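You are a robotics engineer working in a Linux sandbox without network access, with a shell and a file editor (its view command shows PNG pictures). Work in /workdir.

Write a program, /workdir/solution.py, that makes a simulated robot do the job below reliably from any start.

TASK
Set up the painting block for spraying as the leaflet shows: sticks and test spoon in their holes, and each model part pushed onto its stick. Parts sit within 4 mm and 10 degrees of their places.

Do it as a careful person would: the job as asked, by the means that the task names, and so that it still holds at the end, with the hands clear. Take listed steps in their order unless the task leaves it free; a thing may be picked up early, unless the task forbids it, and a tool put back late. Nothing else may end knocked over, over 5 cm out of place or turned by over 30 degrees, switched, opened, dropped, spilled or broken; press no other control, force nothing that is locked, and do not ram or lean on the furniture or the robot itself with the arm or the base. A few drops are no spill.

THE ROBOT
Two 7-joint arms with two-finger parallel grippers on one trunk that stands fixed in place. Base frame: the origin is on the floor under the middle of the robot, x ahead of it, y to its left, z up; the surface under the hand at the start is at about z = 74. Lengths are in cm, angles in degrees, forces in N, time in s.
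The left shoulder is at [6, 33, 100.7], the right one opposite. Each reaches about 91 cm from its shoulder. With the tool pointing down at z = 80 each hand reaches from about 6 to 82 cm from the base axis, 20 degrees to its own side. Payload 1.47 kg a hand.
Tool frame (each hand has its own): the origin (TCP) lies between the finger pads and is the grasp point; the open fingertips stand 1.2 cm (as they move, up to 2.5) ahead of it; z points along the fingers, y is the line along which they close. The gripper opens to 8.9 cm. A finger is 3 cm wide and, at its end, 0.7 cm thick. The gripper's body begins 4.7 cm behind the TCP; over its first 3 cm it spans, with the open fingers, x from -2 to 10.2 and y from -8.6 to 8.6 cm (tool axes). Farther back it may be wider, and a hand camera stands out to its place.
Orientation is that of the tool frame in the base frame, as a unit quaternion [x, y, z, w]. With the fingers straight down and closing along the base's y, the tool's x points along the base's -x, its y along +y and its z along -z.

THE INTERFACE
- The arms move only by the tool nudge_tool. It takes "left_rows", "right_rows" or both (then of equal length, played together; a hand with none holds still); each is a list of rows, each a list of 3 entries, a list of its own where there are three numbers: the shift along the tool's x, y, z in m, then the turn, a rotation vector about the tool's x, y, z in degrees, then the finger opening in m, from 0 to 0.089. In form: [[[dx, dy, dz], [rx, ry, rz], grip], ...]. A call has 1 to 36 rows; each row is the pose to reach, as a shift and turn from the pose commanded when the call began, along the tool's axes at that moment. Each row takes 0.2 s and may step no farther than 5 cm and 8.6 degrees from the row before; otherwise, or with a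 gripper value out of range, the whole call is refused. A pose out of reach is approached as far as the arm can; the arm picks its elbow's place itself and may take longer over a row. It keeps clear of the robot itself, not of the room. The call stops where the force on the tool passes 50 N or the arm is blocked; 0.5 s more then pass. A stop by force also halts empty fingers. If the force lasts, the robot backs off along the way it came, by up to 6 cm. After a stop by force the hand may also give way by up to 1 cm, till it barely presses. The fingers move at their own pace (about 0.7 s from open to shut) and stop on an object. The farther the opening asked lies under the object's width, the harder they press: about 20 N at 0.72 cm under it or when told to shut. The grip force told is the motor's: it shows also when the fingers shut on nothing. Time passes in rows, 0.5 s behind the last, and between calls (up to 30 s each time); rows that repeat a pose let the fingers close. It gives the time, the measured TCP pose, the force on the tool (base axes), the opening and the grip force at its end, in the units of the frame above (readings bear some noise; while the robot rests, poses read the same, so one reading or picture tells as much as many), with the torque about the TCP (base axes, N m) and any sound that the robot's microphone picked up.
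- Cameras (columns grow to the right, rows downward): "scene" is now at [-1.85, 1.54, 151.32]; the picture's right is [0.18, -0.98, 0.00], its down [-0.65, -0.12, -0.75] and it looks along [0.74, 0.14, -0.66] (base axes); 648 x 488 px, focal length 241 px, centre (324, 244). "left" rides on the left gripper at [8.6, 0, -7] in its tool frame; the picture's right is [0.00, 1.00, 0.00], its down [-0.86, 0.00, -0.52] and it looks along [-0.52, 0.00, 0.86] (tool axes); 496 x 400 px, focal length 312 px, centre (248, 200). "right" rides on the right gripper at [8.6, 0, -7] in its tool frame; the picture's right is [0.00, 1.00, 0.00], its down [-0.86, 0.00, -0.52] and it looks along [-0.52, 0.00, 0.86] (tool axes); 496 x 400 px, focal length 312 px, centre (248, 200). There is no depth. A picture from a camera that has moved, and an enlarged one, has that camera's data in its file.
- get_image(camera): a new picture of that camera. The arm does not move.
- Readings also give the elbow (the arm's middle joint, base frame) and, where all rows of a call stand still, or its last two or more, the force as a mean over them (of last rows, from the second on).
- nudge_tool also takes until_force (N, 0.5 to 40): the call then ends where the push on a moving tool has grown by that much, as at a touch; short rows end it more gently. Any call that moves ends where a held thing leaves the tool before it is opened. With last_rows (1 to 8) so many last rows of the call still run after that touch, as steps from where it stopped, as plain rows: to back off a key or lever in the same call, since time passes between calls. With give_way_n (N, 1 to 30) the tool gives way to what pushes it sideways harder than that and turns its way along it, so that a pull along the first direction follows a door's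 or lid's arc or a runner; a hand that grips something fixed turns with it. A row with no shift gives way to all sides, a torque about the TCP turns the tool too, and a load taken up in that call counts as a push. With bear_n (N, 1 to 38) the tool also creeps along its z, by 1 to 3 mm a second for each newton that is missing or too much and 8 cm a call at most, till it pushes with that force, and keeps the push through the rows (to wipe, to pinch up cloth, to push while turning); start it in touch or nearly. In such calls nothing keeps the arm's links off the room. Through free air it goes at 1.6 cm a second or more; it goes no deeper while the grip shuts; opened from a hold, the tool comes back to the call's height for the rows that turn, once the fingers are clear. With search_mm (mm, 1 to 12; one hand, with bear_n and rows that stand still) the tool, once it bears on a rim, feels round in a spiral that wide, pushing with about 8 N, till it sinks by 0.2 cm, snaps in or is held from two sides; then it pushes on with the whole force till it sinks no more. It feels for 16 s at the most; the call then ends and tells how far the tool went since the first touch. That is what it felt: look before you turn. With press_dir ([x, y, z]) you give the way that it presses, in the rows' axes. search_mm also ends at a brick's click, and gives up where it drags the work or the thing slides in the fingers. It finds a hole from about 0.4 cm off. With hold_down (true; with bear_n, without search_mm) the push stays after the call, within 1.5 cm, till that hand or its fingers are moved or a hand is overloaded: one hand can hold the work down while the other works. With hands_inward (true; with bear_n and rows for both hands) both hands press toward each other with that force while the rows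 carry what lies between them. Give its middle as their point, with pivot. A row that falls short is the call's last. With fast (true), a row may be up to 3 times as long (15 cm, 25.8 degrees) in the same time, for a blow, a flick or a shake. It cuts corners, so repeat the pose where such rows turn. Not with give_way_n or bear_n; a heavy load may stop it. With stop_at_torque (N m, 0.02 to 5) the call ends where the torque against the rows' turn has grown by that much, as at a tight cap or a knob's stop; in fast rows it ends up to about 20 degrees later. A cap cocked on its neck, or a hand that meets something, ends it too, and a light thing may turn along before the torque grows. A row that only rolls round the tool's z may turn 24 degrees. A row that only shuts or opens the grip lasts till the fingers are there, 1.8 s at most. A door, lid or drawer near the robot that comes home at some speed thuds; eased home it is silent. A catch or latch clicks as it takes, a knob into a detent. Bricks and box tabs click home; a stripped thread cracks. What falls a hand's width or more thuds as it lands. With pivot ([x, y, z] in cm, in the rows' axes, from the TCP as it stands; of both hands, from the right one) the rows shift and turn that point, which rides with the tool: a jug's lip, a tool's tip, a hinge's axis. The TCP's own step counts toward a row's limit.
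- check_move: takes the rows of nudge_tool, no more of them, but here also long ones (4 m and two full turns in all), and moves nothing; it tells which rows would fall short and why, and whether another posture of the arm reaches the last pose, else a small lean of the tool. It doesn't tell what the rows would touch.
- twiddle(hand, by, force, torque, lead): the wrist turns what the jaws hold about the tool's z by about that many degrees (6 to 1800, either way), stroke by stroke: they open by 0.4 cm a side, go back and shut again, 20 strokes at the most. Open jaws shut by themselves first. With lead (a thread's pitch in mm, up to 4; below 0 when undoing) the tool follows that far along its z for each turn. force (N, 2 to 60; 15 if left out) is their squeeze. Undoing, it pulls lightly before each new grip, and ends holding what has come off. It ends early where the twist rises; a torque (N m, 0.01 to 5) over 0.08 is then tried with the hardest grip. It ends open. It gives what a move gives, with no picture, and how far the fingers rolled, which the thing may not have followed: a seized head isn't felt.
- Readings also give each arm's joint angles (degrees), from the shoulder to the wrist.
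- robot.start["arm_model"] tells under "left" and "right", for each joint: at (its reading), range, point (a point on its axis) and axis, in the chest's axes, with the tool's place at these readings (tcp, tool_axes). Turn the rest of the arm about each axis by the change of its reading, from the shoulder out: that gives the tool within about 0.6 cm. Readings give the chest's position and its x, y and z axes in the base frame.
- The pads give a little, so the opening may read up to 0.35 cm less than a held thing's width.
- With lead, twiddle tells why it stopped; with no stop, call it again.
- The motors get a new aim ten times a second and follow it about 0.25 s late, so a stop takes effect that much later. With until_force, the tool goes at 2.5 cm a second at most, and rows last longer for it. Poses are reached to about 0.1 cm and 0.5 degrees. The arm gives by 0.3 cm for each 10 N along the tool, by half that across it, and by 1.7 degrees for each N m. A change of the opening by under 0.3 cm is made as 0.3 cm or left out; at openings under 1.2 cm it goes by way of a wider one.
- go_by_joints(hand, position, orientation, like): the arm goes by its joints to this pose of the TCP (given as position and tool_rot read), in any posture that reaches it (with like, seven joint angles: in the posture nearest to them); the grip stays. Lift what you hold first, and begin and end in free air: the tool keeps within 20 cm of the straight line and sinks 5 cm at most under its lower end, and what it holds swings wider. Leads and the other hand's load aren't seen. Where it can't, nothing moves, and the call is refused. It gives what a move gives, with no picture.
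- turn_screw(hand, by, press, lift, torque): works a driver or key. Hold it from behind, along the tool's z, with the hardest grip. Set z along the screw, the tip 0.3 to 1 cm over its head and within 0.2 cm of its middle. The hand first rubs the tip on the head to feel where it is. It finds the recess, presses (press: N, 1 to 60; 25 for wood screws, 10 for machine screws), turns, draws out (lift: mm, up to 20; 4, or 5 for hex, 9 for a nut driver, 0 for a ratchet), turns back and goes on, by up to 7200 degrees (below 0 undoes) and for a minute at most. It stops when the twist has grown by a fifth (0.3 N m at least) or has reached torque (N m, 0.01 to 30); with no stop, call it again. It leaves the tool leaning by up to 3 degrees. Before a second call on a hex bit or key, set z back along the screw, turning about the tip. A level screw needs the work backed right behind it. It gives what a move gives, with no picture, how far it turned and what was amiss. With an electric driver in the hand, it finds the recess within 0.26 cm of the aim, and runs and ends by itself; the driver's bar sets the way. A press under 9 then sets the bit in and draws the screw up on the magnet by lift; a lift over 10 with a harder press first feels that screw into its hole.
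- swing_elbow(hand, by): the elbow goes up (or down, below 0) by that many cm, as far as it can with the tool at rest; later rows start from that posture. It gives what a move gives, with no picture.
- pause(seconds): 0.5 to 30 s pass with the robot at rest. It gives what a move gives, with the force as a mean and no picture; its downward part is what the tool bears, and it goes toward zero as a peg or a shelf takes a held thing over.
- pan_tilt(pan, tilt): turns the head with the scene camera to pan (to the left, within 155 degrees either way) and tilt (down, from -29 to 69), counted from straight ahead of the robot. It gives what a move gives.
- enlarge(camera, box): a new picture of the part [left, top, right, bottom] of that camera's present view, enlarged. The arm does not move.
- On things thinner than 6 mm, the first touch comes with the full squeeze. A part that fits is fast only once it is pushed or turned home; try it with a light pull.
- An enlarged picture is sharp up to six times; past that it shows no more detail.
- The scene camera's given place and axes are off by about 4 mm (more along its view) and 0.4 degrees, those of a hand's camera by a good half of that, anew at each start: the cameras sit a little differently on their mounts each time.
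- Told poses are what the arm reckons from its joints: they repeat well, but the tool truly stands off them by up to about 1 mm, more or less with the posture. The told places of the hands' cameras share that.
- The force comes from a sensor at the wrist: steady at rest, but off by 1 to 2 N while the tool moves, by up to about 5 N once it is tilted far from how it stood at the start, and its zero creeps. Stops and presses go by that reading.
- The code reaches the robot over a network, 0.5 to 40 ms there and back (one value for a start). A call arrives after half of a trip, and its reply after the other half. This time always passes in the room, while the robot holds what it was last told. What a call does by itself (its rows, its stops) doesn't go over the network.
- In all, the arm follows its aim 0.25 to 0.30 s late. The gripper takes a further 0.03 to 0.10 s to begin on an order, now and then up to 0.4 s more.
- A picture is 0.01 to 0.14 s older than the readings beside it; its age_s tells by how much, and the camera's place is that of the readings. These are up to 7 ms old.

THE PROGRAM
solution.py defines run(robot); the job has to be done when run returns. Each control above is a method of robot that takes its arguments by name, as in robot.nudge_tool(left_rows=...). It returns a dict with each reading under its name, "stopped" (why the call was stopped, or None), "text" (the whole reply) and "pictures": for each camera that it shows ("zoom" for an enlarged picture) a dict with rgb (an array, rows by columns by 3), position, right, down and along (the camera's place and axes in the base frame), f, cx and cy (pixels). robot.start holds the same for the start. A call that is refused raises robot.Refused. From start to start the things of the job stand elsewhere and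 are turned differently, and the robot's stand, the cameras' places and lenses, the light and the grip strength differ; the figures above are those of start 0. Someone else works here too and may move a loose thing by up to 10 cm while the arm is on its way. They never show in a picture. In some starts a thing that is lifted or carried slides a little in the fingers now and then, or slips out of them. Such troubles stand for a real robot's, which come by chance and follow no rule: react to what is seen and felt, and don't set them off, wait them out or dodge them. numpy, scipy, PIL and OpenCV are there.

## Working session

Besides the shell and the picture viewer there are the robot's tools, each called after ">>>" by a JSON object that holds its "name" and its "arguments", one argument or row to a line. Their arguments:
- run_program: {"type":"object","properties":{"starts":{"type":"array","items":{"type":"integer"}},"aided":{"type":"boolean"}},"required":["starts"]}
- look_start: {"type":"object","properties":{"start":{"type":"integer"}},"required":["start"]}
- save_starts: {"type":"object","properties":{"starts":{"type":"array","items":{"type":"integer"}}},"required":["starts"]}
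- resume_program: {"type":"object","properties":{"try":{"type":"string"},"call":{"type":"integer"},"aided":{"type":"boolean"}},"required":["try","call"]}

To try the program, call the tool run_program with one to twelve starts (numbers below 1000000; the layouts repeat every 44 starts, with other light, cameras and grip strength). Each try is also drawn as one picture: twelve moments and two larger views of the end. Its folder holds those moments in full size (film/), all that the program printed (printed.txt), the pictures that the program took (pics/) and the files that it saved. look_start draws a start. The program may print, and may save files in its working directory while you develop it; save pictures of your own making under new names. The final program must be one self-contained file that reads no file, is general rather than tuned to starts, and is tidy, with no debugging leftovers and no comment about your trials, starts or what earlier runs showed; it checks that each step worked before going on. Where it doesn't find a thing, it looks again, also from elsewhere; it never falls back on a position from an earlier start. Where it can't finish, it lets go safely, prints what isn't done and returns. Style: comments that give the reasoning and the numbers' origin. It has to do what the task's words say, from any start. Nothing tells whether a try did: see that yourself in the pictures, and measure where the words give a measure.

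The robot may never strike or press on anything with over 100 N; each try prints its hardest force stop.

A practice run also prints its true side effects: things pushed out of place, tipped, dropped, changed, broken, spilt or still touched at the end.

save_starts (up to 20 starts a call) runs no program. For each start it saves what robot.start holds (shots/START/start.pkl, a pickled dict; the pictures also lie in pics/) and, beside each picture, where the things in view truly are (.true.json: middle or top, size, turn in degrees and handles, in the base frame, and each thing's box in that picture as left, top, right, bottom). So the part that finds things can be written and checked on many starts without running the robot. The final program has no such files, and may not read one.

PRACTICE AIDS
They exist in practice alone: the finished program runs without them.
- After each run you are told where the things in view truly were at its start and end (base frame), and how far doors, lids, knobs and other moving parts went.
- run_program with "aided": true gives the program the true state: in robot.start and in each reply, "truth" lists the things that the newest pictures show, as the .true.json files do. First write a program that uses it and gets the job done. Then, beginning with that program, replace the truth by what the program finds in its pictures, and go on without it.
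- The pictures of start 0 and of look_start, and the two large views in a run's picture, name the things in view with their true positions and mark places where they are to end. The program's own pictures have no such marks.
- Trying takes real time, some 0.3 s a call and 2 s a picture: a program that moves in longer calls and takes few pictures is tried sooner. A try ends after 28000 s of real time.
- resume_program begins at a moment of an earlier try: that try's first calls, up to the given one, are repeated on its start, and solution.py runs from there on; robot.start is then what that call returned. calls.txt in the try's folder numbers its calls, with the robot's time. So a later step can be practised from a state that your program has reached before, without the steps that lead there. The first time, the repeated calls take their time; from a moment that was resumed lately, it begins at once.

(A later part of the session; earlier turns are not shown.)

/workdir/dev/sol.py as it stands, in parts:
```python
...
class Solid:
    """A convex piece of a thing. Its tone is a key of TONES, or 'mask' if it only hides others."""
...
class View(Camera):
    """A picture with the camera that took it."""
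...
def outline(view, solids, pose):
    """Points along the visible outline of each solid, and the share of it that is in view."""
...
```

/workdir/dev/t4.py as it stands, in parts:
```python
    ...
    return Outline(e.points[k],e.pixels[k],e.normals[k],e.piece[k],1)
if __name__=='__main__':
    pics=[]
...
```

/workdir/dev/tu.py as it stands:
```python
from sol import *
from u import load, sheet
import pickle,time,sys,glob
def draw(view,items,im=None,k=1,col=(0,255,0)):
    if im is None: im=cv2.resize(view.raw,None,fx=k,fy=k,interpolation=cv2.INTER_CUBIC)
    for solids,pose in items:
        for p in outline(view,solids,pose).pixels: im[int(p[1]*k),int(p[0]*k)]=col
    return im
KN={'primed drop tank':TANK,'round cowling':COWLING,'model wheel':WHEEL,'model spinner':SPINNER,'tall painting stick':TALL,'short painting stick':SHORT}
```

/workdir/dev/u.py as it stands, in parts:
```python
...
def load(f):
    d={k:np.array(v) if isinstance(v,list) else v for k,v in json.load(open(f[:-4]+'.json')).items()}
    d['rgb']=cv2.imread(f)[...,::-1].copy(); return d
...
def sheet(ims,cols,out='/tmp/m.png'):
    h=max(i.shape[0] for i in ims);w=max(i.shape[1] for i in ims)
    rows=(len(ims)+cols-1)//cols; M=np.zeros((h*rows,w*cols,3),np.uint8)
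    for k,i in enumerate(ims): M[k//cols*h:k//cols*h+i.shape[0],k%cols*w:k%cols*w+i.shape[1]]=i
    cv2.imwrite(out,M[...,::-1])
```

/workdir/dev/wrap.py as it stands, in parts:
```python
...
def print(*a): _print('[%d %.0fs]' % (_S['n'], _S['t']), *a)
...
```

```bash
cd /workdir; grep -v "changed by as much" runs/012_start4/printed.txt | cut -c1-150 | head -150
```

```text
[15 32s] mount right [ 0.05  0.17 -0.1 ] [ 0.04  0.07 -0.27] told [ 8.51 -0.03 -6.93] block [53.43 15.43 73.98] -1.04 true [53.4, 15.5] -1.0
[26 59s] mount left [-0.2   0.02  0.35] [0.25 0.01 0.05] told [ 8.55 -0.   -6.95] block [53.41 15.33 74.05] -1.30 true [53.4, 15.5] -1.0
[33 68s] survey [('wheel', 59.3, -14.0, 0), ('wheel', 66.4, -0.6, 0), ('drop ta', 58.8, 0.8, 0), ('drop ta', 70.2, -13.9, 0), ('cowling', 72.6, -1.3, 
[33 68s] PICK tall stick [69.73 25.62 74.6 ] left cost 1.0 tilt -5 w 0.6
[35 89s]   locate tall stick 0.86 err [-0.05 -0.2   0.05] tilt 1.9/2
[38 91s]   locate tall stick 0.85 err [-0.11 -0.2   0.05] tilt 1.8/2
[46 107s]   target 0.81 [43.47 18.5  74.84] block [53.4  15.27 74.04] -1.31 true [53.4, 15.5] -1.0
[47 107s]   grip 0.74 w 0.6 d [ 0.12 -0.    0.01] [ 0.27  0.62 -0.04] err [ 0.05 -0.08 -0.05] tilt 0.8/0
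[50 110s]   target 0.00 [43.5  18.55 74.84] block [53.42 15.32 74.04] -1.31 true [53.4, 15.5] -1.0
[51 110s]   grip 0.71 w 0.6 d [0.02 0.05 0.  ] [-0.1   0.3  -0.05] err [ 0.06 -0.05  0.03] tilt 0.3/1
[53 116s]   touch True left [0.01 0.03 0.97] F [-0.1  0.   0.6] load z 74.81
[58 120s]   locate tall stick 0.85 err [ 0.02 -0.13  0.06] tilt 0.5/0
[58 120s] PICK tall stick [65.53 25.43 74.6 ] left cost 0.1 tilt 0 w 0.6
[61 130s]   locate tall stick 0.87 err [-0.05 -0.21  0.05] tilt 1.9/2
[64 134s]   locate tall stick 0.84 err [-0.06 -0.25  0.05] tilt 2.1/2
[71 149s]   target 0.81 [49.25 18.4  74.85] block [53.38 15.3  74.05] -1.29 true [53.4, 15.5] -1.0
[72 149s]   grip 0.70 w 0.6 d [0.09 0.02 0.01] [0.03 0.42 0.01] err [ 0.03 -0.06 -0.02] tilt 0.6/0
[75 152s]   target 0.00 [49.2  18.41 74.85] block [53.34 15.32 74.05] -1.29 true [53.4, 15.5] -1.0
[76 152s]   grip 0.72 w 0.6 d [0.   0.01 0.01] [ 0.18 -0.17  0.02] err [ 0.01 -0.05  0.  ] tilt 0.4/0
[78 159s]   touch True left [ 0.04 -0.03  0.95] F [-0.1 -0.2  0.7] load z 74.79
[83 163s]   locate tall stick 0.68 err [-0.14 -0.4   0.04] tilt 0.0/1
[83 163s] PICK tall stick [69.33 34.01 74.6 ] left cost 0.0 tilt -0 w 0.6
[85 168s]   locate tall stick 0.84 err [-0.   -0.02  0.05] tilt 2.0/2
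[88 169s]   locate tall stick 0.85 err [-0.01 -0.11  0.04] tilt 2.1/2
[94 180s]   target 0.84 [55.04 18.26 74.86] block [53.37 15.3  74.06] -1.36 true [53.4, 15.5] -1.0
[95 180s]   grip 0.62 w 0.6 d [-0.09 -0.01  0.01] [ 0.06 -0.35  0.01] err [ 0.04 -0.08  0.03] tilt 0.8/1
[98 183s]   target 0.00 [55.07 18.27 74.86] block [53.4  15.31 74.06] -1.36 true [53.4, 15.5] -1.0
[99 183s]   grip 0.66 w 0.6 d [ 0.07  0.02 -0.01] [-0.02  0.83  0.01] err [ 0.09 -0.01  0.04] tilt 1.1/0
[101 189s]   touch True left [0.07 0.03 0.97] F [-0.5 -0.3  0.3] load z 74.83
[106 194s]   locate tall stick 0.83 err [-0.07 -0.09  0.08] tilt 1.1/1
[106 194s] PICK tall stick [69.53 29.82 74.6 ] left cost 0.0 tilt -0 w 0.6
[108 199s]   locate tall stick 0.79 err [-0.1  -0.19  0.05] tilt 2.0/2
[111 201s]   locate tall stick 0.80 err [-0.13 -0.21  0.04] tilt 2.1/2
[117 213s]   target 0.83 [60.86 18.14 74.88] block [53.39 15.31 74.08] -1.34 true [53.4, 15.5] -1.0
[118 213s]   grip 0.72 w 0.6 d [0.16 0.01 0.01] [-0.19  0.77  0.01] err [ 0.08 -0.   -0.03] tilt 0.9/1
[121 216s]   target 0.00 [60.92 18.2  74.88] block [53.45 15.37 74.08] -1.34 true [53.4, 15.5] -1.0
[122 216s]   grip 0.73 w 0.6 d [ 0.01 -0.05 -0.01] [0.06 0.52 0.01] err [ 0.07  0.08 -0.14] tilt 0.6/1
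[124 223s]   touch True left [ 0.09 -0.01  0.91] F [0.1 0.1 0.7] load z 74.79
[129 227s]   locate tall stick 0.84 err [-0.03 -0.15  0.04] tilt 0.2/0
[129 227s] PICK drop tank [58.81  0.82 74.  ] left cost 0.0 tilt 0 w 2.3
[131 231s]   locate drop tank 0.80 err [-0.07 -0.17  0.01] tilt 0.0/0 yaw 0.0
[134 234s]   locate drop tank 0.76 err [-0.06 -0.15  0.04] tilt 0.0/0 yaw 0.1
[141 243s]   target 0.84 [43.52 18.56 85.72] err [-0.01 -0.16  0.12] tilt 0.3/0
[142 243s]   grip 0.65 w 2.32 d [ 0.19  0.03 -0.11] [ 0.08 -0.23 -0.03] err [ 0.01 -0.17  0.07] tilt 0.5/0 yaw -0.2
[145 246s]   target 0.82 [43.59 18.49 85.72] err [ 0.03 -0.19  0.12] tilt 0.6/0
[146 246s]   grip 0.68 w 2.32 d [ 0.1   0.02 -0.06] [-0.03  1.29  0.03] err [-0.04 -0.22  0.15] tilt 1.7/1 yaw -0.1
[148 250s]   touch True left [ 0.09 -0.06  1.21] F [-0.5 -0.7  1. ] load z 85.92
[152 254s]   locate drop tank 0.80 err [-0.03 -0.28  0.34] tilt 2.1/4 yaw -0.6
[152 254s] PICK cowling [73.03  8.7  74.  ] left cost 0.2 tilt -10 w 3.9
[154 258s]   locate cowling 0.78 err [-0.13 -0.05  0.07] tilt 0.0/0
[157 261s]   locate cowling 0.72 err [-0.16  0.01  0.1 ] tilt 0.0/0
[164 271s]   target 0.47 [48.96 17.96 85.77] err [-0.08 -0.2   0.13] tilt 2.7/1
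[165 271s]   grip 0.73 w 3.8 d [ 0.27  0.06 -0.2 ] [ 0.32  2.94 -0.07] err [ 0.02 -0.09  0.29] tilt 3.0/0
[168 273s]   target 0.76 [49.26 18.17 85.78] err [ 0.05 -0.09  0.13] tilt 1.2/1
[169 273s]   grip 0.72 w 3.8 d [ 0.1  -0.04 -0.11] [-0.14 -0.56 -0.06] err [ 0.13 -0.13  0.37] tilt 0.5/3
[171 277s]   touch True left [0.03 0.02 1.38] F [0.3 0.1 1.2] load z 86.16
[175 281s]   locate cowling 0.83 err [ 0.08 -0.15  0.5 ] tilt 3.9/2
[175 281s] PICK drop tank [ 70.16 -13.89  74.  ] right cost 2.1 tilt -10 w 2.3
[179 292s]   locate drop tank 0.80 err [ 0.05 -0.03  0.01] tilt 0.0/0 yaw 0.0
[182 295s]   locate drop tank 0.77 err [ 0.1  -0.08  0.02] tilt 0.0/0 yaw 0.4
[189 305s]   target 0.34 [54.52 18.22 85.67] err [-0.26  0.05  0.08] tilt 3.2/1
[190 305s]   grip 0.70 w 2.32 d [-0.02  0.02 -0.02] [-0.11 -1.7  -0.14] err [ 0.05 -0.03 -0.01] tilt 1.9/1 yaw 0.4
[193 307s]   target 0.37 [55.11 18.34 85.68] err [0.03 0.09 0.08] tilt 0.5/1
[194 307s]   grip 0.68 w 2.32 d [ 0.05 -0.01  0.02] [-0.06  0.04  0.03] err [ 0.05  0.06 -0.01] tilt 0.2/2 yaw 0.0
[196 313s]   touch True left [ 0.03 -0.04  1.14] F [ 0.2 -0.2  1.2] load z 85.81
[200 316s]   locate drop tank 0.75 err [ 0.1  -0.    0.01] tilt 1.0/3 yaw 0.2
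[200 316s] PICK cowling [72.62 -1.3  74.  ] right cost 0.7 tilt -20 w 3.9
[202 321s]   locate cowling 0.79 err [ 23.28 -19.49 -11.73] tilt 0.0/2
[205 324s]   locate cowling 0.75 err [ 23.27 -19.45 -11.69] tilt 0.0/2
[212 333s]   target 0.66 [60.96 18.39 85.73] err [0.01 0.03 0.08] tilt 0.7/0
[213 333s]   grip 0.79 w 3.76 d [ 0.29  0.02 -0.07] [-0.15  2.85 -0.02] err [ 8.14 -1.16  4.42] tilt 2.8/2
[216 336s]   target 0.80 [60.92 18.29 85.72] err [-0.01 -0.02  0.07] tilt 0.2/0
[217 336s]   grip 0.78 w 3.76 d [ 0.07  0.01 -0.06] [-0.01  0.21 -0.  ] err [11.86  0.13  2.27] tilt 0.3/2
[219 341s]   touch True left [0.09 0.01 1.37] F [ 0.5 -0.6  1.7] load z 86.10
[223 345s]   locate cowling 0.85 err [11.74  0.23  0.41] tilt 2.8/2
[223 345s] PICK test spoon [65.33 29.62 74.6 ] left cost 1.7 tilt -0 w 0.5
[228 358s]   locate test spoon 0.50 
[231 360s]   locate test spoon 0.45 
[237 372s]   target 0.87 [64.61 15.04 74.87] block [53.41 15.31 74.07] -1.40 true [53.4, 15.5] -1.0
[238 372s]   grip 0.63 w 0.64 d [ 0.04  0.1  -0.01] [-0.26 -0.1  -0.15] 
[241 374s]   target 0.31 [64.63 15.05 74.87] block [53.43 15.33 74.07] -1.40 true [53.4, 15.5] -1.0
[242 374s]   grip 0.59 w 0.64 d [-0.05  0.   -0.  ] [ 0.11 -0.29 -0.31] 
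[244 378s]   touch True left [ 0.03 -0.04  3.57] F [-0.5 -0.5  0.5] load z 77.45
[246 378s]   target 0.23 [64.59 15.08 74.87] block [53.39 15.36 74.07] -1.40 true [53.4, 15.5] -1.0
[247 378s]   grip 0.61 w 0.64 d [-0.11 -0.04 -0.01] [ 0.03 -0.37 -0.47] 
[249 385s]   touch True left [ 0.09 -0.02  0.9 ] F [ 1.6 -0.5 -1.9] load z 74.76
[254 390s]   locate test spoon 0.64 
[254 390s] PICK short stick [61.14 29.42 74.6 ] left cost 1.8 tilt 5 w 0.6
[256 409s]   locate short stick 0.85 err [-0.05 -0.18 -0.05] tilt 1.4/2
[259 411s]   locate short stick 0.87 err [-0.11 -0.12 -0.05] tilt 1.6/2
[265 421s]   target 0.77 [43.25 12.49 74.85] block [53.32 15.25 74.05] -1.35 true [53.4, 15.5] -1.0
[266 421s]   grip 0.65 w 0.6 d [0.07 0.08 0.01] [-0.05  0.44  0.01] err [-0.08  0.01 -0.03] tilt 0.6/0
[269 424s]   target 0.02 [43.34 12.51 74.85] block [53.41 15.28 74.05] -1.35 true [53.4, 15.5] -1.0
[270 424s]   grip 0.67 w 0.6 d [ 0.07 -0.03 -0.  ] [ 0.39  0.41 -0.05] err [-0.01 -0.05 -0.02] tilt 0.5/1
[272 431s]   touch True left [0.02 0.04 0.93] F [-0.9  0.3  0.9] load z 74.78
[277 435s]   locate short stick 0.81 err [-0.09 -0.05 -0.07] tilt 0.7/1
[277 435s] PICK short stick [60.94 33.62 74.6 ] left cost 0.8 tilt 16 w 0.6
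[279 443s]   locate short stick 0.85 err [-0.11 -0.14  0.05] tilt 2.5/3
[282 445s]   locate short stick 0.84 err [-0.17 -0.11  0.05] tilt 2.4/3
[288 455s]   target 0.82 [49.08 12.32 74.78] block [53.35 15.22 73.98] -1.36 true [53.4, 15.5] -1.0
[289 455s]   grip 0.74 w 0.6 d [ 0.24  0.09 -0.07] [-0.32  0.64  0.07] err [-0.03 -0.05  0.08] tilt 0.9/0
[292 458s]   target 0.03 [49.11 12.43 74.78] block [53.38 15.33 73.98] -1.36 true [53.4, 15.5] -1.0
[293 458s]   grip 0.76 w 0.6 d [-0.09 -0.05  0.02] [ 0.26 -0.07 -0.21] err [-0.06  0.07 -0.07] tilt 0.1/1
[295 464s]   touch True left [0.03 0.05 0.98] F [-0.6  0.3  0.3] load z 74.76
[300 469s]   locate short stick 0.83 err [-0.06 -0.13 -0.1 ] tilt 1.5/2
[300 469s] PICK short stick [61.34 25.23 74.6 ] left cost 1.6 tilt 5 w 0.6
[303 489s]   locate short stick 0.84 err [ 0.02 -0.22 -0.05] tilt 1.4/2
[306 491s]   locate short stick 0.81 err [-0.06 -0.25 -0.05] tilt 1.2/2
[313 506s]   target 0.78 [54.91 12.23 74.84] block [53.38 15.27 74.04] -1.31 true [53.4, 15.5] -1.0
[314 506s]   grip 0.60 w 0.6 d [ 0.21  0.04 -0.01] [-0.04  1.36  0.01] err [-0.07 -0.04 -0.06] tilt 1.4/1
[317 508s]   target 0.02 [54.93 12.28 74.84] block [53.4  15.32 74.04] -1.31 true [53.4, 15.5] -1.0
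[318 508s]   grip 0.64 w 0.6 d [-0.   -0.01  0.01] [ 0.29 -0.11 -0.04] err [-0.02  0.01 -0.03] tilt 0.4/1
[320 515s]   touch True left [0.01 0.03 0.93] F [-0.1 -0.1  0.3] load z 74.77
[325 520s]   locate short stick 0.80 err [-0.05 -0.13 -0.08] tilt 0.8/1
[325 520s] PICK short stick [65.13 33.82 74.6 ] left cost 0.6 tilt 10 w 0.6
[328 528s]   locate short stick 0.82 err [ 0.06 -0.21  0.05] tilt 2.6/3
[331 530s]   locate short stick 0.82 err [ 0.01 -0.15  0.05] tilt 2.8/3
[338 544s]   target 0.75 [60.72 12.09 74.88] block [53.4  15.27 74.08] -1.33 true [53.4, 15.5] -1.0
[339 544s]   grip 0.78 w 0.6 d [ 0.08  0.06 -0.01] [-0.01  0.55 -0.  ] err [-0.07 -0.07  0.04] tilt 0.7/0
[342 547s]   target 0.09 [60.81 12.18 74.88] block [53.48 15.35 74.08] -1.33 true [53.4, 15.5] -1.0
[343 547s]   grip 0.70 w 0.6 d [-0.03 -0.01  0.01] [0.15 0.07 0.01] err [ 0.   -0.03  0.04] tilt 0.1/0
[345 553s]   touch True left [0.02 0.03 0.92] F [-0.6 -0.5  0.8] load z 74.80
[350 558s]   locate short stick 0.79 err [-0.06 -0.04 -0.05] tilt 1.3/1
[350 558s] PICK wheel [66.43 -0.55 74.  ] left cost 0.5 tilt -0 w 3.4
[352 564s]   locate wheel 0.78 err [-0.01 -0.17  0.07] tilt 0.0/0
[355 567s]   locate wheel 0.78 err [-0.03 -0.12  0.07] tilt 0.0/0
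[362 576s]   target 0.40 [42.9  12.51 82.26] err [-0.28 -0.2   0.12] tilt 3.0/0
[363 576s]   grip 0.73 w 3.35 d [ 0.03 -0.01 -0.08] [-0.04  1.06 -0.07] err [ 0.03 -0.16  0.06] tilt 1.2/0
[366 578s]   target 0.36 [43.11 12.46 82.27] err [-0.17 -0.23  0.12] tilt 1.6/0
[367 578s]   grip 0.72 w 3.35 d [ 0.02  0.03 -0.01] [ 0.02  0.33 -0.09] err [-0.05 -0.15  0.14] tilt 0.3/1
[369 583s]   touch True left [ 0.12 -0.02  0.98] F [-0.4 -0.6  0.6] load z 82.25
[374 588s]   locate wheel 0.81 err [-0.04 -0.19  0.23] tilt 1.6/1
[374 588s] PICK spinner [47.45 -4.89 74.  ] left cost 0.5 tilt 5 w 2.6
[377 595s]   locate spinner 0.78 err [-0.03 -0.18  0.02] tilt 0.0/0
[380 597s]   locate spinner 0.68 err [ 0.   -0.12  0.04] tilt 0.0/0
[387 608s]   target 0.43 [49.   11.9  81.73] err [-0.15 -0.37 -0.01] tilt 3.3/2
[388 608s]   grip 0.10 w 2.6 d [ 0.08  0.   -0.1 ] [-0.07  1.72  0.05] err [ 0.02 -0.09  0.11] tilt 1.5/1
[388 608s] spinner at (-4.2, -3.0) on the block: the spinner has left the fingers
[393 616s] survey [('wheel', 59.3, -14.0, 0), ('spinner', 54.2, -18.6, 0), ('spinner', 81.0, 9.1, 0)]
[393 616s] PICK spinner [ 54.23 -18.62  74.  ] left cost 1.2 tilt 10 w 2.6
[396 639s]   locate spinner 0.83 err [-0.05 -0.15  0.02] tilt 0.0/0
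[399 642s]   locate spinner 0.83 err [-0.08 -0.08  0.05] tilt 0.0/0
[407 655s]   target 0.82 [49.11 12.22 81.74] err [-0.09 -0.19 -0.01] tilt 1.3/2
[408 655s]   grip 0.20 w 2.6 d [ 0.29 -0.02 -0.12] [ 0.01  1.83 -0.08] err [-0.   -0.23  0.09] tilt 1.9/1
[408 655s] spinner at (-4.2, -3.0) on the block: the spinner has left the fingers
[409 655s]    >> nudge_tool heard: thud F [-0.4, -0.5, 0.1] w 3.56
[413 663s] survey [('wheel', 59.3, -14.0, 0), ('spinner', 81.0, 9.1, 0), ('spinner', 73.1, 22.7, 0)]
[413 663s] PICK wheel [ 59.28 -14.04  74.  ] right cost 0.9 tilt 0 w 3.4
[415 680s]   locate wheel 0.75 err [-0.06 -0.07  0.07] tilt 0.0/0
[418 683s]   locate wheel 0.78 err [-0.07 -0.02  0.08] tilt 0.0/0
```

```bash
cd /workdir/dev; cat > lg.py <<'EOF'
from tu import *
_cache={}
def S(points,tone=None):
    k=(points.tobytes(),tone)
    if k not in _cache: _cache[k]=Solid(points,tone)
    return _cache[k]
class Run:
    def __init__(s,name):
        s.d=glob.glob(f'/workdir/runs/{name}')[0]; s.log=pickle.load(open(s.d+'/log.pkl','rb'))
        s.pics=sorted([f for f in glob.glob(s.d+'/pics/*.png') if '/000_' not in f],key=lambda f:int(f.split('/')[-1].split('_')[0]))
        s.fits=[e for e in s.log if e['tag']=='fit']; s.moves=[e for e in s.log if e['tag']=='move']
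    def view(s,d):
        return View(cv2.imread(s.pics[d['index']])[...,::-1].copy(),d['pose'],d['f'],d['centre'],[([S(p) for p in P],pose) for P,pose in d['hiding']])
    def solids(s,e): return [S(*a) for a in e['solids']]
    def show(s,e,out=None):
        v=s.view(e['views'][0]); im=v.raw.copy()
        for col,pose in (((255,0,255),e['pose']),((0,255,0),e['out'] if out is None else out)):
            for p in outline(v,s.solids(e),pose).pixels: cv2.circle(im,(int(p[0]),int(p[1])),1,col,-1)
        cv2.putText(im,'%d %s'%(e['n'],e['who']),(4,14),0,.5,(0,255,255),1); return im
if __name__=='__main__':
    ims=[]
    for a in sys.argv[1:]:
        if '_' in a: r=Run(a)
        else: ims+=[r.show(e) for e in r.fits if e['n']==int(a)][-1:]
    sheet(ims,4)
EOF
python3 lg.py 012_start4 146 169 388 408 164 189 362 366 231 242 254 367; python3 - <<'EOF'
import sys; sys.path.insert(0,'/workdir/dev')
from lg import *
r=Run('012_start4'); t=0
for m in r.moves[:40]+[m for m in r.moves if 388<m['n']<420]:
    rows=m['kw'].get(m['h']+'_rows',[]); print(m['n'],m['name'][:5],m['h'],len(rows),'%.1f'%(m['r']['time_s']-t),m['r'][m['h']+'_joint angles']); t=m['r']['time_s']
EOF
```

```text
1 go_by right 0 3.7 [-28.8, -27.2, -1.1, 120.9, -0.6, 86.1, 0.1]
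2 go_by left 0 3.5 [-51.0, -15.1, -1.8, 110.8, -0.4, 84.2, -2.9]
3 pan_t right 0 1.1 [-28.8, -27.2, -1.1, 120.9, -0.7, 86.1, 0.1]
6 nudge right 20 5.7 [27.5, 33.2, 33.0, 81.7, -41.9, 61.4, 72.5]
7 go_by right 0 1.5 [51.3, 29.1, 0.1, 83.4, -22.3, 54.7, 62.2]
9 nudge right 19 4.6 [7.4, 34.0, 38.5, 85.1, 6.4, 56.5, -86.0]
10 go_by right 0 1.5 [34.4, 28.6, 2.2, 84.3, 29.2, 60.5, -98.9]
12 nudge right 21 5.0 [45.6, 35.9, -19.0, 74.2, 35.0, 76.1, 42.2]
13 nudge right 15 3.6 [50.8, 41.8, -33.0, 68.7, 40.3, 85.8, 130.7]
14 go_by right 0 1.4 [31.0, 37.9, -0.4, 69.7, 20.4, 79.6, 139.9]
16 nudge right 17 5.6 [-2.8, -30.3, -20.2, 121.6, -9.8, 86.9, 10.1]
17 go_by right 0 1.4 [-30.3, -27.1, -0.1, 120.7, 0.0, 86.4, -0.3]
18 nudge left 16 4.2 [-18.2, -10.0, 40.4, 133.6, -4.3, 32.8, 26.3]
19 go_by left 0 1.7 [22.1, -7.7, 1.1, 133.4, -15.9, 34.0, 35.0]
21 nudge left 19 4.5 [7.2, 18.9, 2.7, 93.8, 21.0, 80.2, -115.1]
23 nudge left 21 5.0 [26.3, 20.6, -16.9, 91.2, 14.0, 83.9, 31.7]
24 nudge left 15 3.6 [37.3, 22.9, -28.9, 89.6, 10.9, 85.7, 122.8]
25 go_by left 0 1.4 [14.1, 20.7, -0.1, 89.6, 1.0, 85.0, 130.3]
27 nudge left 14 5.8 [-20.9, -17.1, -27.2, 111.0, -7.5, 84.5, 3.8]
28 go_by left 0 2.2 [-51.2, -14.9, -1.7, 110.6, -0.2, 84.3, -2.7]
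29 pan_t right 0 1.0 [-30.1, -27.0, -0.2, 120.7, -0.1, 86.4, -0.2]
34 nudge left 16 20.8 [-7.2, 30.7, 23.1, 87.6, -17.9, 62.4, 63.5]
36 nudge left 1 1.0 [-7.3, 33.8, 21.8, 80.4, -18.8, 64.8, 60.7]
37 nudge left 1 0.8 [-6.9, 34.3, 21.0, 82.3, -19.9, 62.2, 61.7]
39 nudge left 14 3.5 [-6.3, 37.9, 19.6, 85.3, -21.1, 56.2, 62.6]
40 nudge left 2 1.4 [-6.3, 37.8, 19.6, 85.3, -21.1, 56.2, 62.6]
41 nudge left 4 1.3 [-7.8, 35.6, 22.3, 83.0, -21.1, 61.1, 62.2]
42 nudge left 6 2.1 [-5.7, 32.4, 22.4, 68.7, -18.0, 77.9, 58.5]
43 nudge left 21 5.1 [-24.4, -12.9, 38.1, 119.2, 12.5, 72.3, -98.4]
44 nudge left 3 1.1 [-20.9, -16.5, 35.3, 123.2, 14.7, 72.8, -112.8]
45 go_by left 0 1.6 [18.3, -13.7, 0.0, 124.1, 5.3, 70.7, -104.8]
48 nudge left 1 1.1 [18.3, -13.4, 0.4, 123.7, 4.7, 71.1, -104.1]
49 nudge left 6 1.7 [18.5, -6.2, 0.8, 136.4, 5.2, 51.3, -105.2]
52 nudge left 2 1.2 [18.5, -5.8, 0.8, 136.8, 5.2, 50.5, -105.7]
53 nudge left 28 5.5 [18.6, -2.7, 0.9, 139.4, 5.7, 44.2, -106.0]
54 nudge left 1 0.8 [18.6, -2.6, 0.9, 139.4, 5.7, 44.2, -106.0]
55 nudge left 2 1.2 [18.6, -2.6, 0.9, 139.4, 5.7, 44.2, -106.0]
56 nudge left 4 1.3 [18.4, -6.8, 0.9, 136.7, 5.2, 51.0, -105.3]
57 nudge left 2 1.0 [18.3, -9.4, 0.9, 134.1, 4.9, 56.2, -104.9]
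59 nudge left 21 7.5 [17.7, 17.4, -4.9, 99.6, 3.4, 63.3, 39.7]
389 nudge left 2 481.1 [31.0, 2.6, -7.5, 120.0, -5.3, 59.5, -65.2]
390 nudge left 21 5.2 [-7.0, -19.9, -37.8, 110.4, -11.9, 85.8, 7.8]
391 go_by left 0 1.6 [-51.0, -14.9, -1.8, 110.5, -0.5, 84.3, -2.7]
394 nudge left 26 21.7 [30.6, 48.9, 25.6, 57.7, -10.8, 69.1, 118.9]
395 go_by left 0 1.4 [44.1, 46.9, -0.1, 57.1, 10.2, 69.4, 110.2]
397 nudge left 1 1.0 [44.5, 46.4, -0.4, 57.9, 10.2, 68.6, 112.1]
398 nudge left 5 1.5 [44.9, 55.2, -0.4, 62.0, 10.6, 58.7, 111.0]
400 nudge left 10 2.7 [44.4, 58.8, 0.2, 61.3, 10.9, 56.3, 109.2]
401 nudge left 2 1.2 [44.4, 58.8, 0.1, 61.4, 10.9, 56.2, 109.2]
402 nudge left 4 1.3 [44.5, 55.5, -0.1, 61.0, 10.7, 60.0, 109.9]
403 nudge left 7 2.3 [44.5, 46.6, -0.5, 57.3, 10.3, 69.4, 111.4]
404 nudge left 21 5.1 [16.0, 7.3, 11.6, 113.8, -10.4, 62.7, -45.9]
405 nudge left 3 1.2 [14.5, 4.1, 11.5, 118.2, -11.1, 62.2, -60.2]
409 nudge left 2 1.5 [14.5, 4.1, 11.5, 118.2, -11.1, 62.2, -60.2]
410 nudge left 21 5.1 [-25.3, -16.4, -23.2, 110.4, -6.5, 84.7, 3.1]
411 go_by left 0 1.2 [-51.1, -14.9, -1.6, 110.6, -0.6, 84.3, -2.5]
414 nudge right 13 17.3 [-0.7, 21.7, 23.7, 97.7, -9.6, 62.6, 65.3]
416 nudge right 1 0.9 [-0.5, 21.8, 23.5, 97.8, -9.6, 62.4, 66.1]
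417 nudge right 6 1.7 [0.5, 33.1, 21.5, 104.3, -16.3, 45.6, 70.4]
419 nudge right 7 2.1 [1.6, 35.5, 20.1, 104.9, -17.0, 42.6, 72.5]
```

View /tmp/m.png

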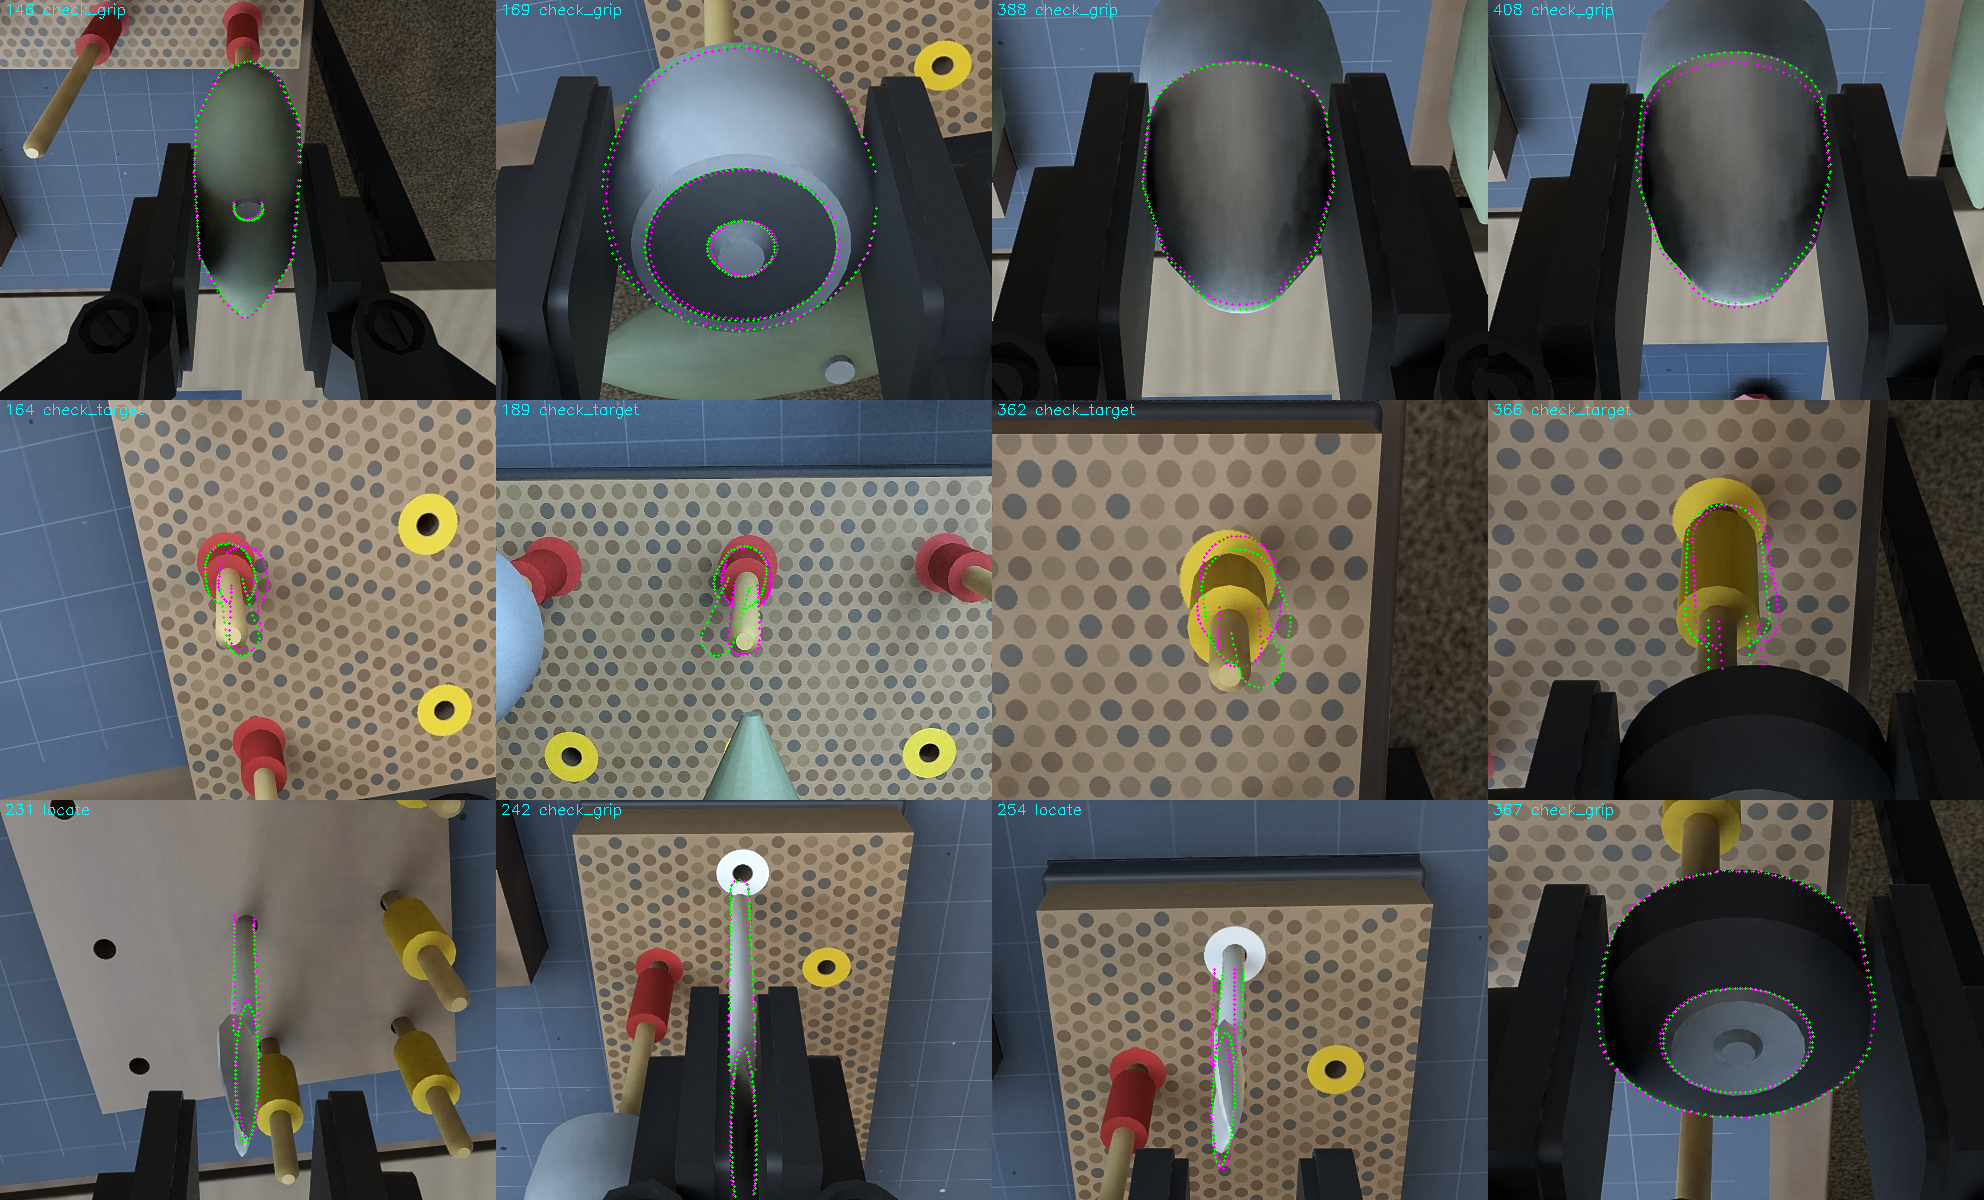

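```bash
cd /workdir; ls; ls dev dev/src; wc -l dev/src/*; cat dev/build.sh; cat dev/src/10_shapes.py
```

```text
__pycache__
dev
pics
runs
shots
solution.py
start0
dev:
build.sh
e1.py
e2.py
e3.py
e4.py
e5.py
e6.py
kin0.py
lg.py
lib0.py
m1.py
m2.py
m3.py
mont.py
ortho.py
sol.py
src
t1.py
t2.py
t3.py
t4.py
t5.py
t6.py
t7.py
tu.py
u.py
wrap.py

dev/src:
10_shapes.py
20_vision.py
30_find.py
40_room.py
50_arm.py
60_plan.py
70_job.py
  206 dev/src/10_shapes.py
  245 dev/src/20_vision.py
  131 dev/src/30_find.py
   74 dev/src/40_room.py
  232 dev/src/50_arm.py
   88 dev/src/60_plan.py
  293 dev/src/70_job.py
 1269 total
#!/bin/bash
# build.sh [extra files...]
cd /workdir; cat dev/src/*.py > dev/sol.py; cat dev/sol.py "$@" > solution.py; python3 -m py_compile solution.py
"""Sets up the painting block for spraying, in the order of its leaflet.

Things are found by fitting the outlines of simple solid models to the pictures:
roughly with the head camera, finely with the camera of the hand that works.
Lengths are in cm, angles in degrees, forces in N; a pose is a 4 x 4 matrix.
"""
import itertools
from collections import namedtuple

import cv2
import numpy as np
from scipy.spatial import ConvexHull
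from scipy.spatial.transform import Rotation

TABLE = 74.0  # height of the work surface, from the robot's description
X, Y, Z = np.eye(3)


# --------------------------------------------------------------------- poses

def shift(by):
    by = np.asarray(by, float)
    pose = np.tile(np.eye(4), by.shape[:-1] + (1, 1))
    pose[..., :3, 3] = by
    return pose


def turn(axis, degrees=1.0):
    vector = np.asarray(degrees, float)[..., None] * axis
    pose = shift(0 * vector)
    matrices = Rotation.from_rotvec(vector.reshape(-1, 3), degrees=True).as_matrix()
    pose[..., :3, :3] = matrices.reshape(vector.shape + (3,))
    return pose


def motion(values):
    """The pose for a shift and a rotation vector, given as six numbers."""
    return shift(values[:3]) @ turn(values[3:6])


def upright(x, y, z, yaw=0.0):
    return shift([x, y, z]) @ turn(Z, yaw)


def apply(pose, points):
    """Points given in a pose's frame, in the frame that the pose is given in."""
    return np.asarray(points, float) @ pose[:3, :3].T + pose[:3, 3]


def origin(pose):
    return pose[..., :3, 3]


def yaw_of(pose):
    return np.degrees(np.arctan2(pose[1, 0], pose[0, 0]))


def lean_of(pose):
    return np.degrees(np.arccos(np.clip(pose[2, 2], -1, 1)))


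def rotvec(pose):
    return Rotation.from_matrix(pose[..., :3, :3]).as_rotvec(degrees=True)


def wrap(degrees):
    return (degrees + 180) % 360 - 180


def length(vectors):
    return np.linalg.norm(vectors, axis=-1)


inverse = np.linalg.inv


# -------------------------------------------------------------------- shapes
# All sizes of the things were measured in enlarged pictures of them.

class Solid:
    """A convex piece of a thing. Its tone is a key of TONES, or 'mask' if it only hides others."""

    def __init__(self, points, tone=None):
        hull = ConvexHull(points)
        self.points = hull.points[hull.vertices]
        self.planes = np.unique(hull.equations.round(5), axis=0)
        self.middle = (self.points.min(0) + self.points.max(0)) / 2
        self.radius = length(self.points - self.middle).max()
        self.tone = tone


def lathe(profile, tone=None, pose=np.eye(4)):
    """The solid that a list of (height, radius) sweeps round the z axis."""
    angles = np.radians(np.arange(0, 360, 15))
    points = [(r * np.cos(a), r * np.sin(a), h) for h, r in profile for a in angles]
    return Solid(apply(pose, points), tone)


def rod(radius, bottom, top, tone=None, at=(0, 0)):
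    return lathe([(bottom, radius), (top, radius)], tone, shift([*at, 0]))


def box(xs, ys, zs, tone=None):
    return Solid(list(itertools.product(xs, ys, zs)), tone)


def stick_solids(top, colour):
    shaft = [(0, .15), (.25, .3), (top - .25, .3), (top, .15)]
    return [lathe(shaft, 'wood'), rod(.65, 3.5, 6.0, colour)]


# A kind's frame has its origin at the middle of its lower end and z up; a tank's tail
# and the width of the spoon's bowl lie along x.
#   width:  what the fingers close on          hold:  the height at which they do
#   floor:  the lowest height they may cover   round: whether its turn about z is free
#   socket: how deep a stick goes into it (None: it goes into a hole itself)
Kind = namedtuple('Kind', 'name solids height width hold floor round socket')

TALL = Kind('tall stick', stick_solids(12.5, 'red'), 12.5, .6, 8.9, 8.4, True, None)
SHORT = Kind('short stick', stick_solids(8.5, 'yellow'), 8.5, .6, 7.1, 6.25, True, None)
SPOON = Kind('test spoon', [
    lathe([(0, .15), (.25, .28), (8.0, .28)], 'grey'),
    lathe([(7.8, .3), (8.3, .8), (9.0, 1.08), (9.7, 1.15), (10.4, 1.05), (11.1, .7), (11.5, .15)],
          'grey', np.diag([1, .2, 1, 1]))], 11.5, .45, 9.6, 8.3, False, None)
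TANK = Kind('drop tank', [
    lathe([(-3.85, .1), (-3.5, .6), (-2.5, 1.05), (-1.2, 1.15), (1.2, 1.15), (2.8, .65), (3.9, .1)],
          'olive', shift(.95 * Z) @ turn(Y, 90)),
    rod(.28, 2.0, 2.2, None, (-1.3, 0))], 2.2, 2.3, .95, .2, False, 1.65)
COWLING = Kind('cowling', [
    lathe([(0, 1.85), (.3, 1.9), (1.1, 1.95), (1.7, 1.8), (2.1, 1.45)], 'grey'),
    rod(1.25, 2.1, 2.12, 'dark'),
    lathe([(2.1, .44), (2.3, .3)], 'white')], 2.3, 3.9, .9, .2, True, 1.6)
WHEEL = Kind('wheel', [
    lathe([(0, 1.25), (.25, 1.7), (1.15, 1.7), (1.4, 1.25)], 'dark'),
    lathe([(1.4, .9), (1.45, .8)], 'white')], 1.5, 3.4, .7, .2, True, 1.1)
SPINNER = Kind('spinner', [
    lathe([(0, 1.3), (1.0, 1.3), (1.9, 1.0), (2.55, .5), (2.8, .05)], 'white')],
    2.8, 2.6, .7, .2, True, 1.6)
PARTS = (TANK, COWLING, WHEEL, SPINNER)
BOWL_WIDTH = 2.3

# The block's frame: origin on the table under its middle, x toward the white hole.
BLOCK_TOP, BLOCK_HOLE_DEPTH = 3.6, 2.8
RED_HOLES = [(u, 3.0) for u in (-10.0, -4.2, 1.6, 7.4)]
YELLOW_HOLES = [(u, -3.0) for u, _ in RED_HOLES]
WHITE_HOLE = (11.2, 0.0)
RINGS = ([(at, 'red') for at in RED_HOLES] + [(at, 'yellow') for at in YELLOW_HOLES]
         + [(WHITE_HOLE, 'white')])
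BLOCK = ([box((-12.9, 12.9), (-5.7, 5.7), (0, 1.6), 'dark'),
          box((-12.6, 12.6), (-5.4, 5.4), (1.6, BLOCK_TOP), 'wood')]
         + [rod(.86, BLOCK_TOP, BLOCK_TOP + .01, tone, at) for at, tone in RINGS]
         + [rod(.31, BLOCK_TOP + .01, BLOCK_TOP + .02, 'dark', at) for at, _ in RINGS])

# The stand holds the sticks and the spoon in 3 x 3 holes.
STAND_TOP, STAND_HOLE_DEPTH, PITCH = 2.6, 2.0, 4.2
STAND_HOLES = ([(TALL, (PITCH * i, PITCH * j)) for i, j in ((1, 0), (1, 1), (0, 1), (-1, 1))]
               + [(SHORT, (PITCH * i, PITCH * j)) for i, j in ((1, -1), (0, -1), (-1, -1), (-1, 0))]
               + [(SPOON, (0, 0))])
STAND = [box((-6, 6), (-6, 6), (0, STAND_TOP - .02)),
         box((-6, 6), (-6, 6), (STAND_TOP - .02, STAND_TOP))]

# The leaflet is an A3 card that leans back by 30 degrees; origin at the middle of its foot.
LEAFLET = [Solid(apply(turn(Y, 30), box((0, .1), (-21, 21), (0, 29.7)).points), 'white')]


# The hand, in the tool frame. Its camera's place is that of the robot's description.
WIDE = 8.88
HAND_CAMERA = np.array([[0, -.8557, -.5175, 8.6], [1, 0, 0, 0], [0, -.5175, .8557, -7], [0, 0, 0, 1]])
DOWN = np.diag([-1.0, 1, -1, 1])
PAD_HALF, PAD_CORNER, PAD_THICK, TIP = 1.6, .4, .7, 2.5


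def fingertip(opening):
    """How far the fingertips stand ahead of the TCP: they swing back as they open."""
    return np.interp(opening, (2.5, 5, WIDE), (TIP, 2.4, 1.2))


def finger_boxes(opening):
    """(xs, ys, zs) of the pad, its backing, the knuckle and the links of both fingers."""
    tip, half = fingertip(opening), opening / 2
    pieces = [(PAD_HALF, (half, half + PAD_THICK), (tip - 3.75, tip)),
              (.85, (half + PAD_THICK, half + 1.2), (tip - 3.75, tip - 1)),
              (1.4, (half + .3, half + 1.7), (tip - 5.4, tip - 3.6)),
              (.8, (half + .3, half + 3.4), (tip - 6.0, tip - 4.8)),
              (.8, (half + .3, min(half + 5, 8.6)), (-8, tip - 6.0))]
    return [((-x, x), sorted(side * y for y in ys), zs) for x, ys, zs in pieces for side in (1, -1)]


BODY_BOXES = [((-2, 2.7), (-5.1, 5.1), (-8, -4.7)), ((-3.5, 3.7), (-5.1, 5.1), (-15, -8)),
              ((-5.5, -3), (-1.7, 1.7), (-11.6, -8)), ((3.5, 8), (-1.2, 1.2), (-12, -8.5)),
              ((7.3, 10.8), (-1.3, 1.3), (-9.6, -6.3))]


def open_fingertips():
    """The exact ends of the wide open fingers: a plate with round corners under a smaller rubber
    pad. Masks cover where they join the rest of the hand."""
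    layers = ((0, .12, .27), (.2, 0, .37), (.69, 0, .37))  # depth, inset, corner radius
    solids = []
    for side in (1, -1):
        points = [(end * (1.58 - inset - r + r * np.cos(a)), side * (WIDE / 2 + depth), z)
                  for depth, inset, r in layers for end in (1, -1) for a in np.radians([0, 30, 60, 90])
                  for z in (-2.4, 1.2 - inset - r + r * np.sin(a))]
        solids += [Solid(points, 'dark'),
                   box((-1.7, 1.7), (4.4 * side, 5.3 * side), (-2.6, -1.6), 'mask'),
                   box((-1.7, 1.7), (4.6 * side, 5.3 * side), (-2.6, -.3), 'mask')]
    return solids
```

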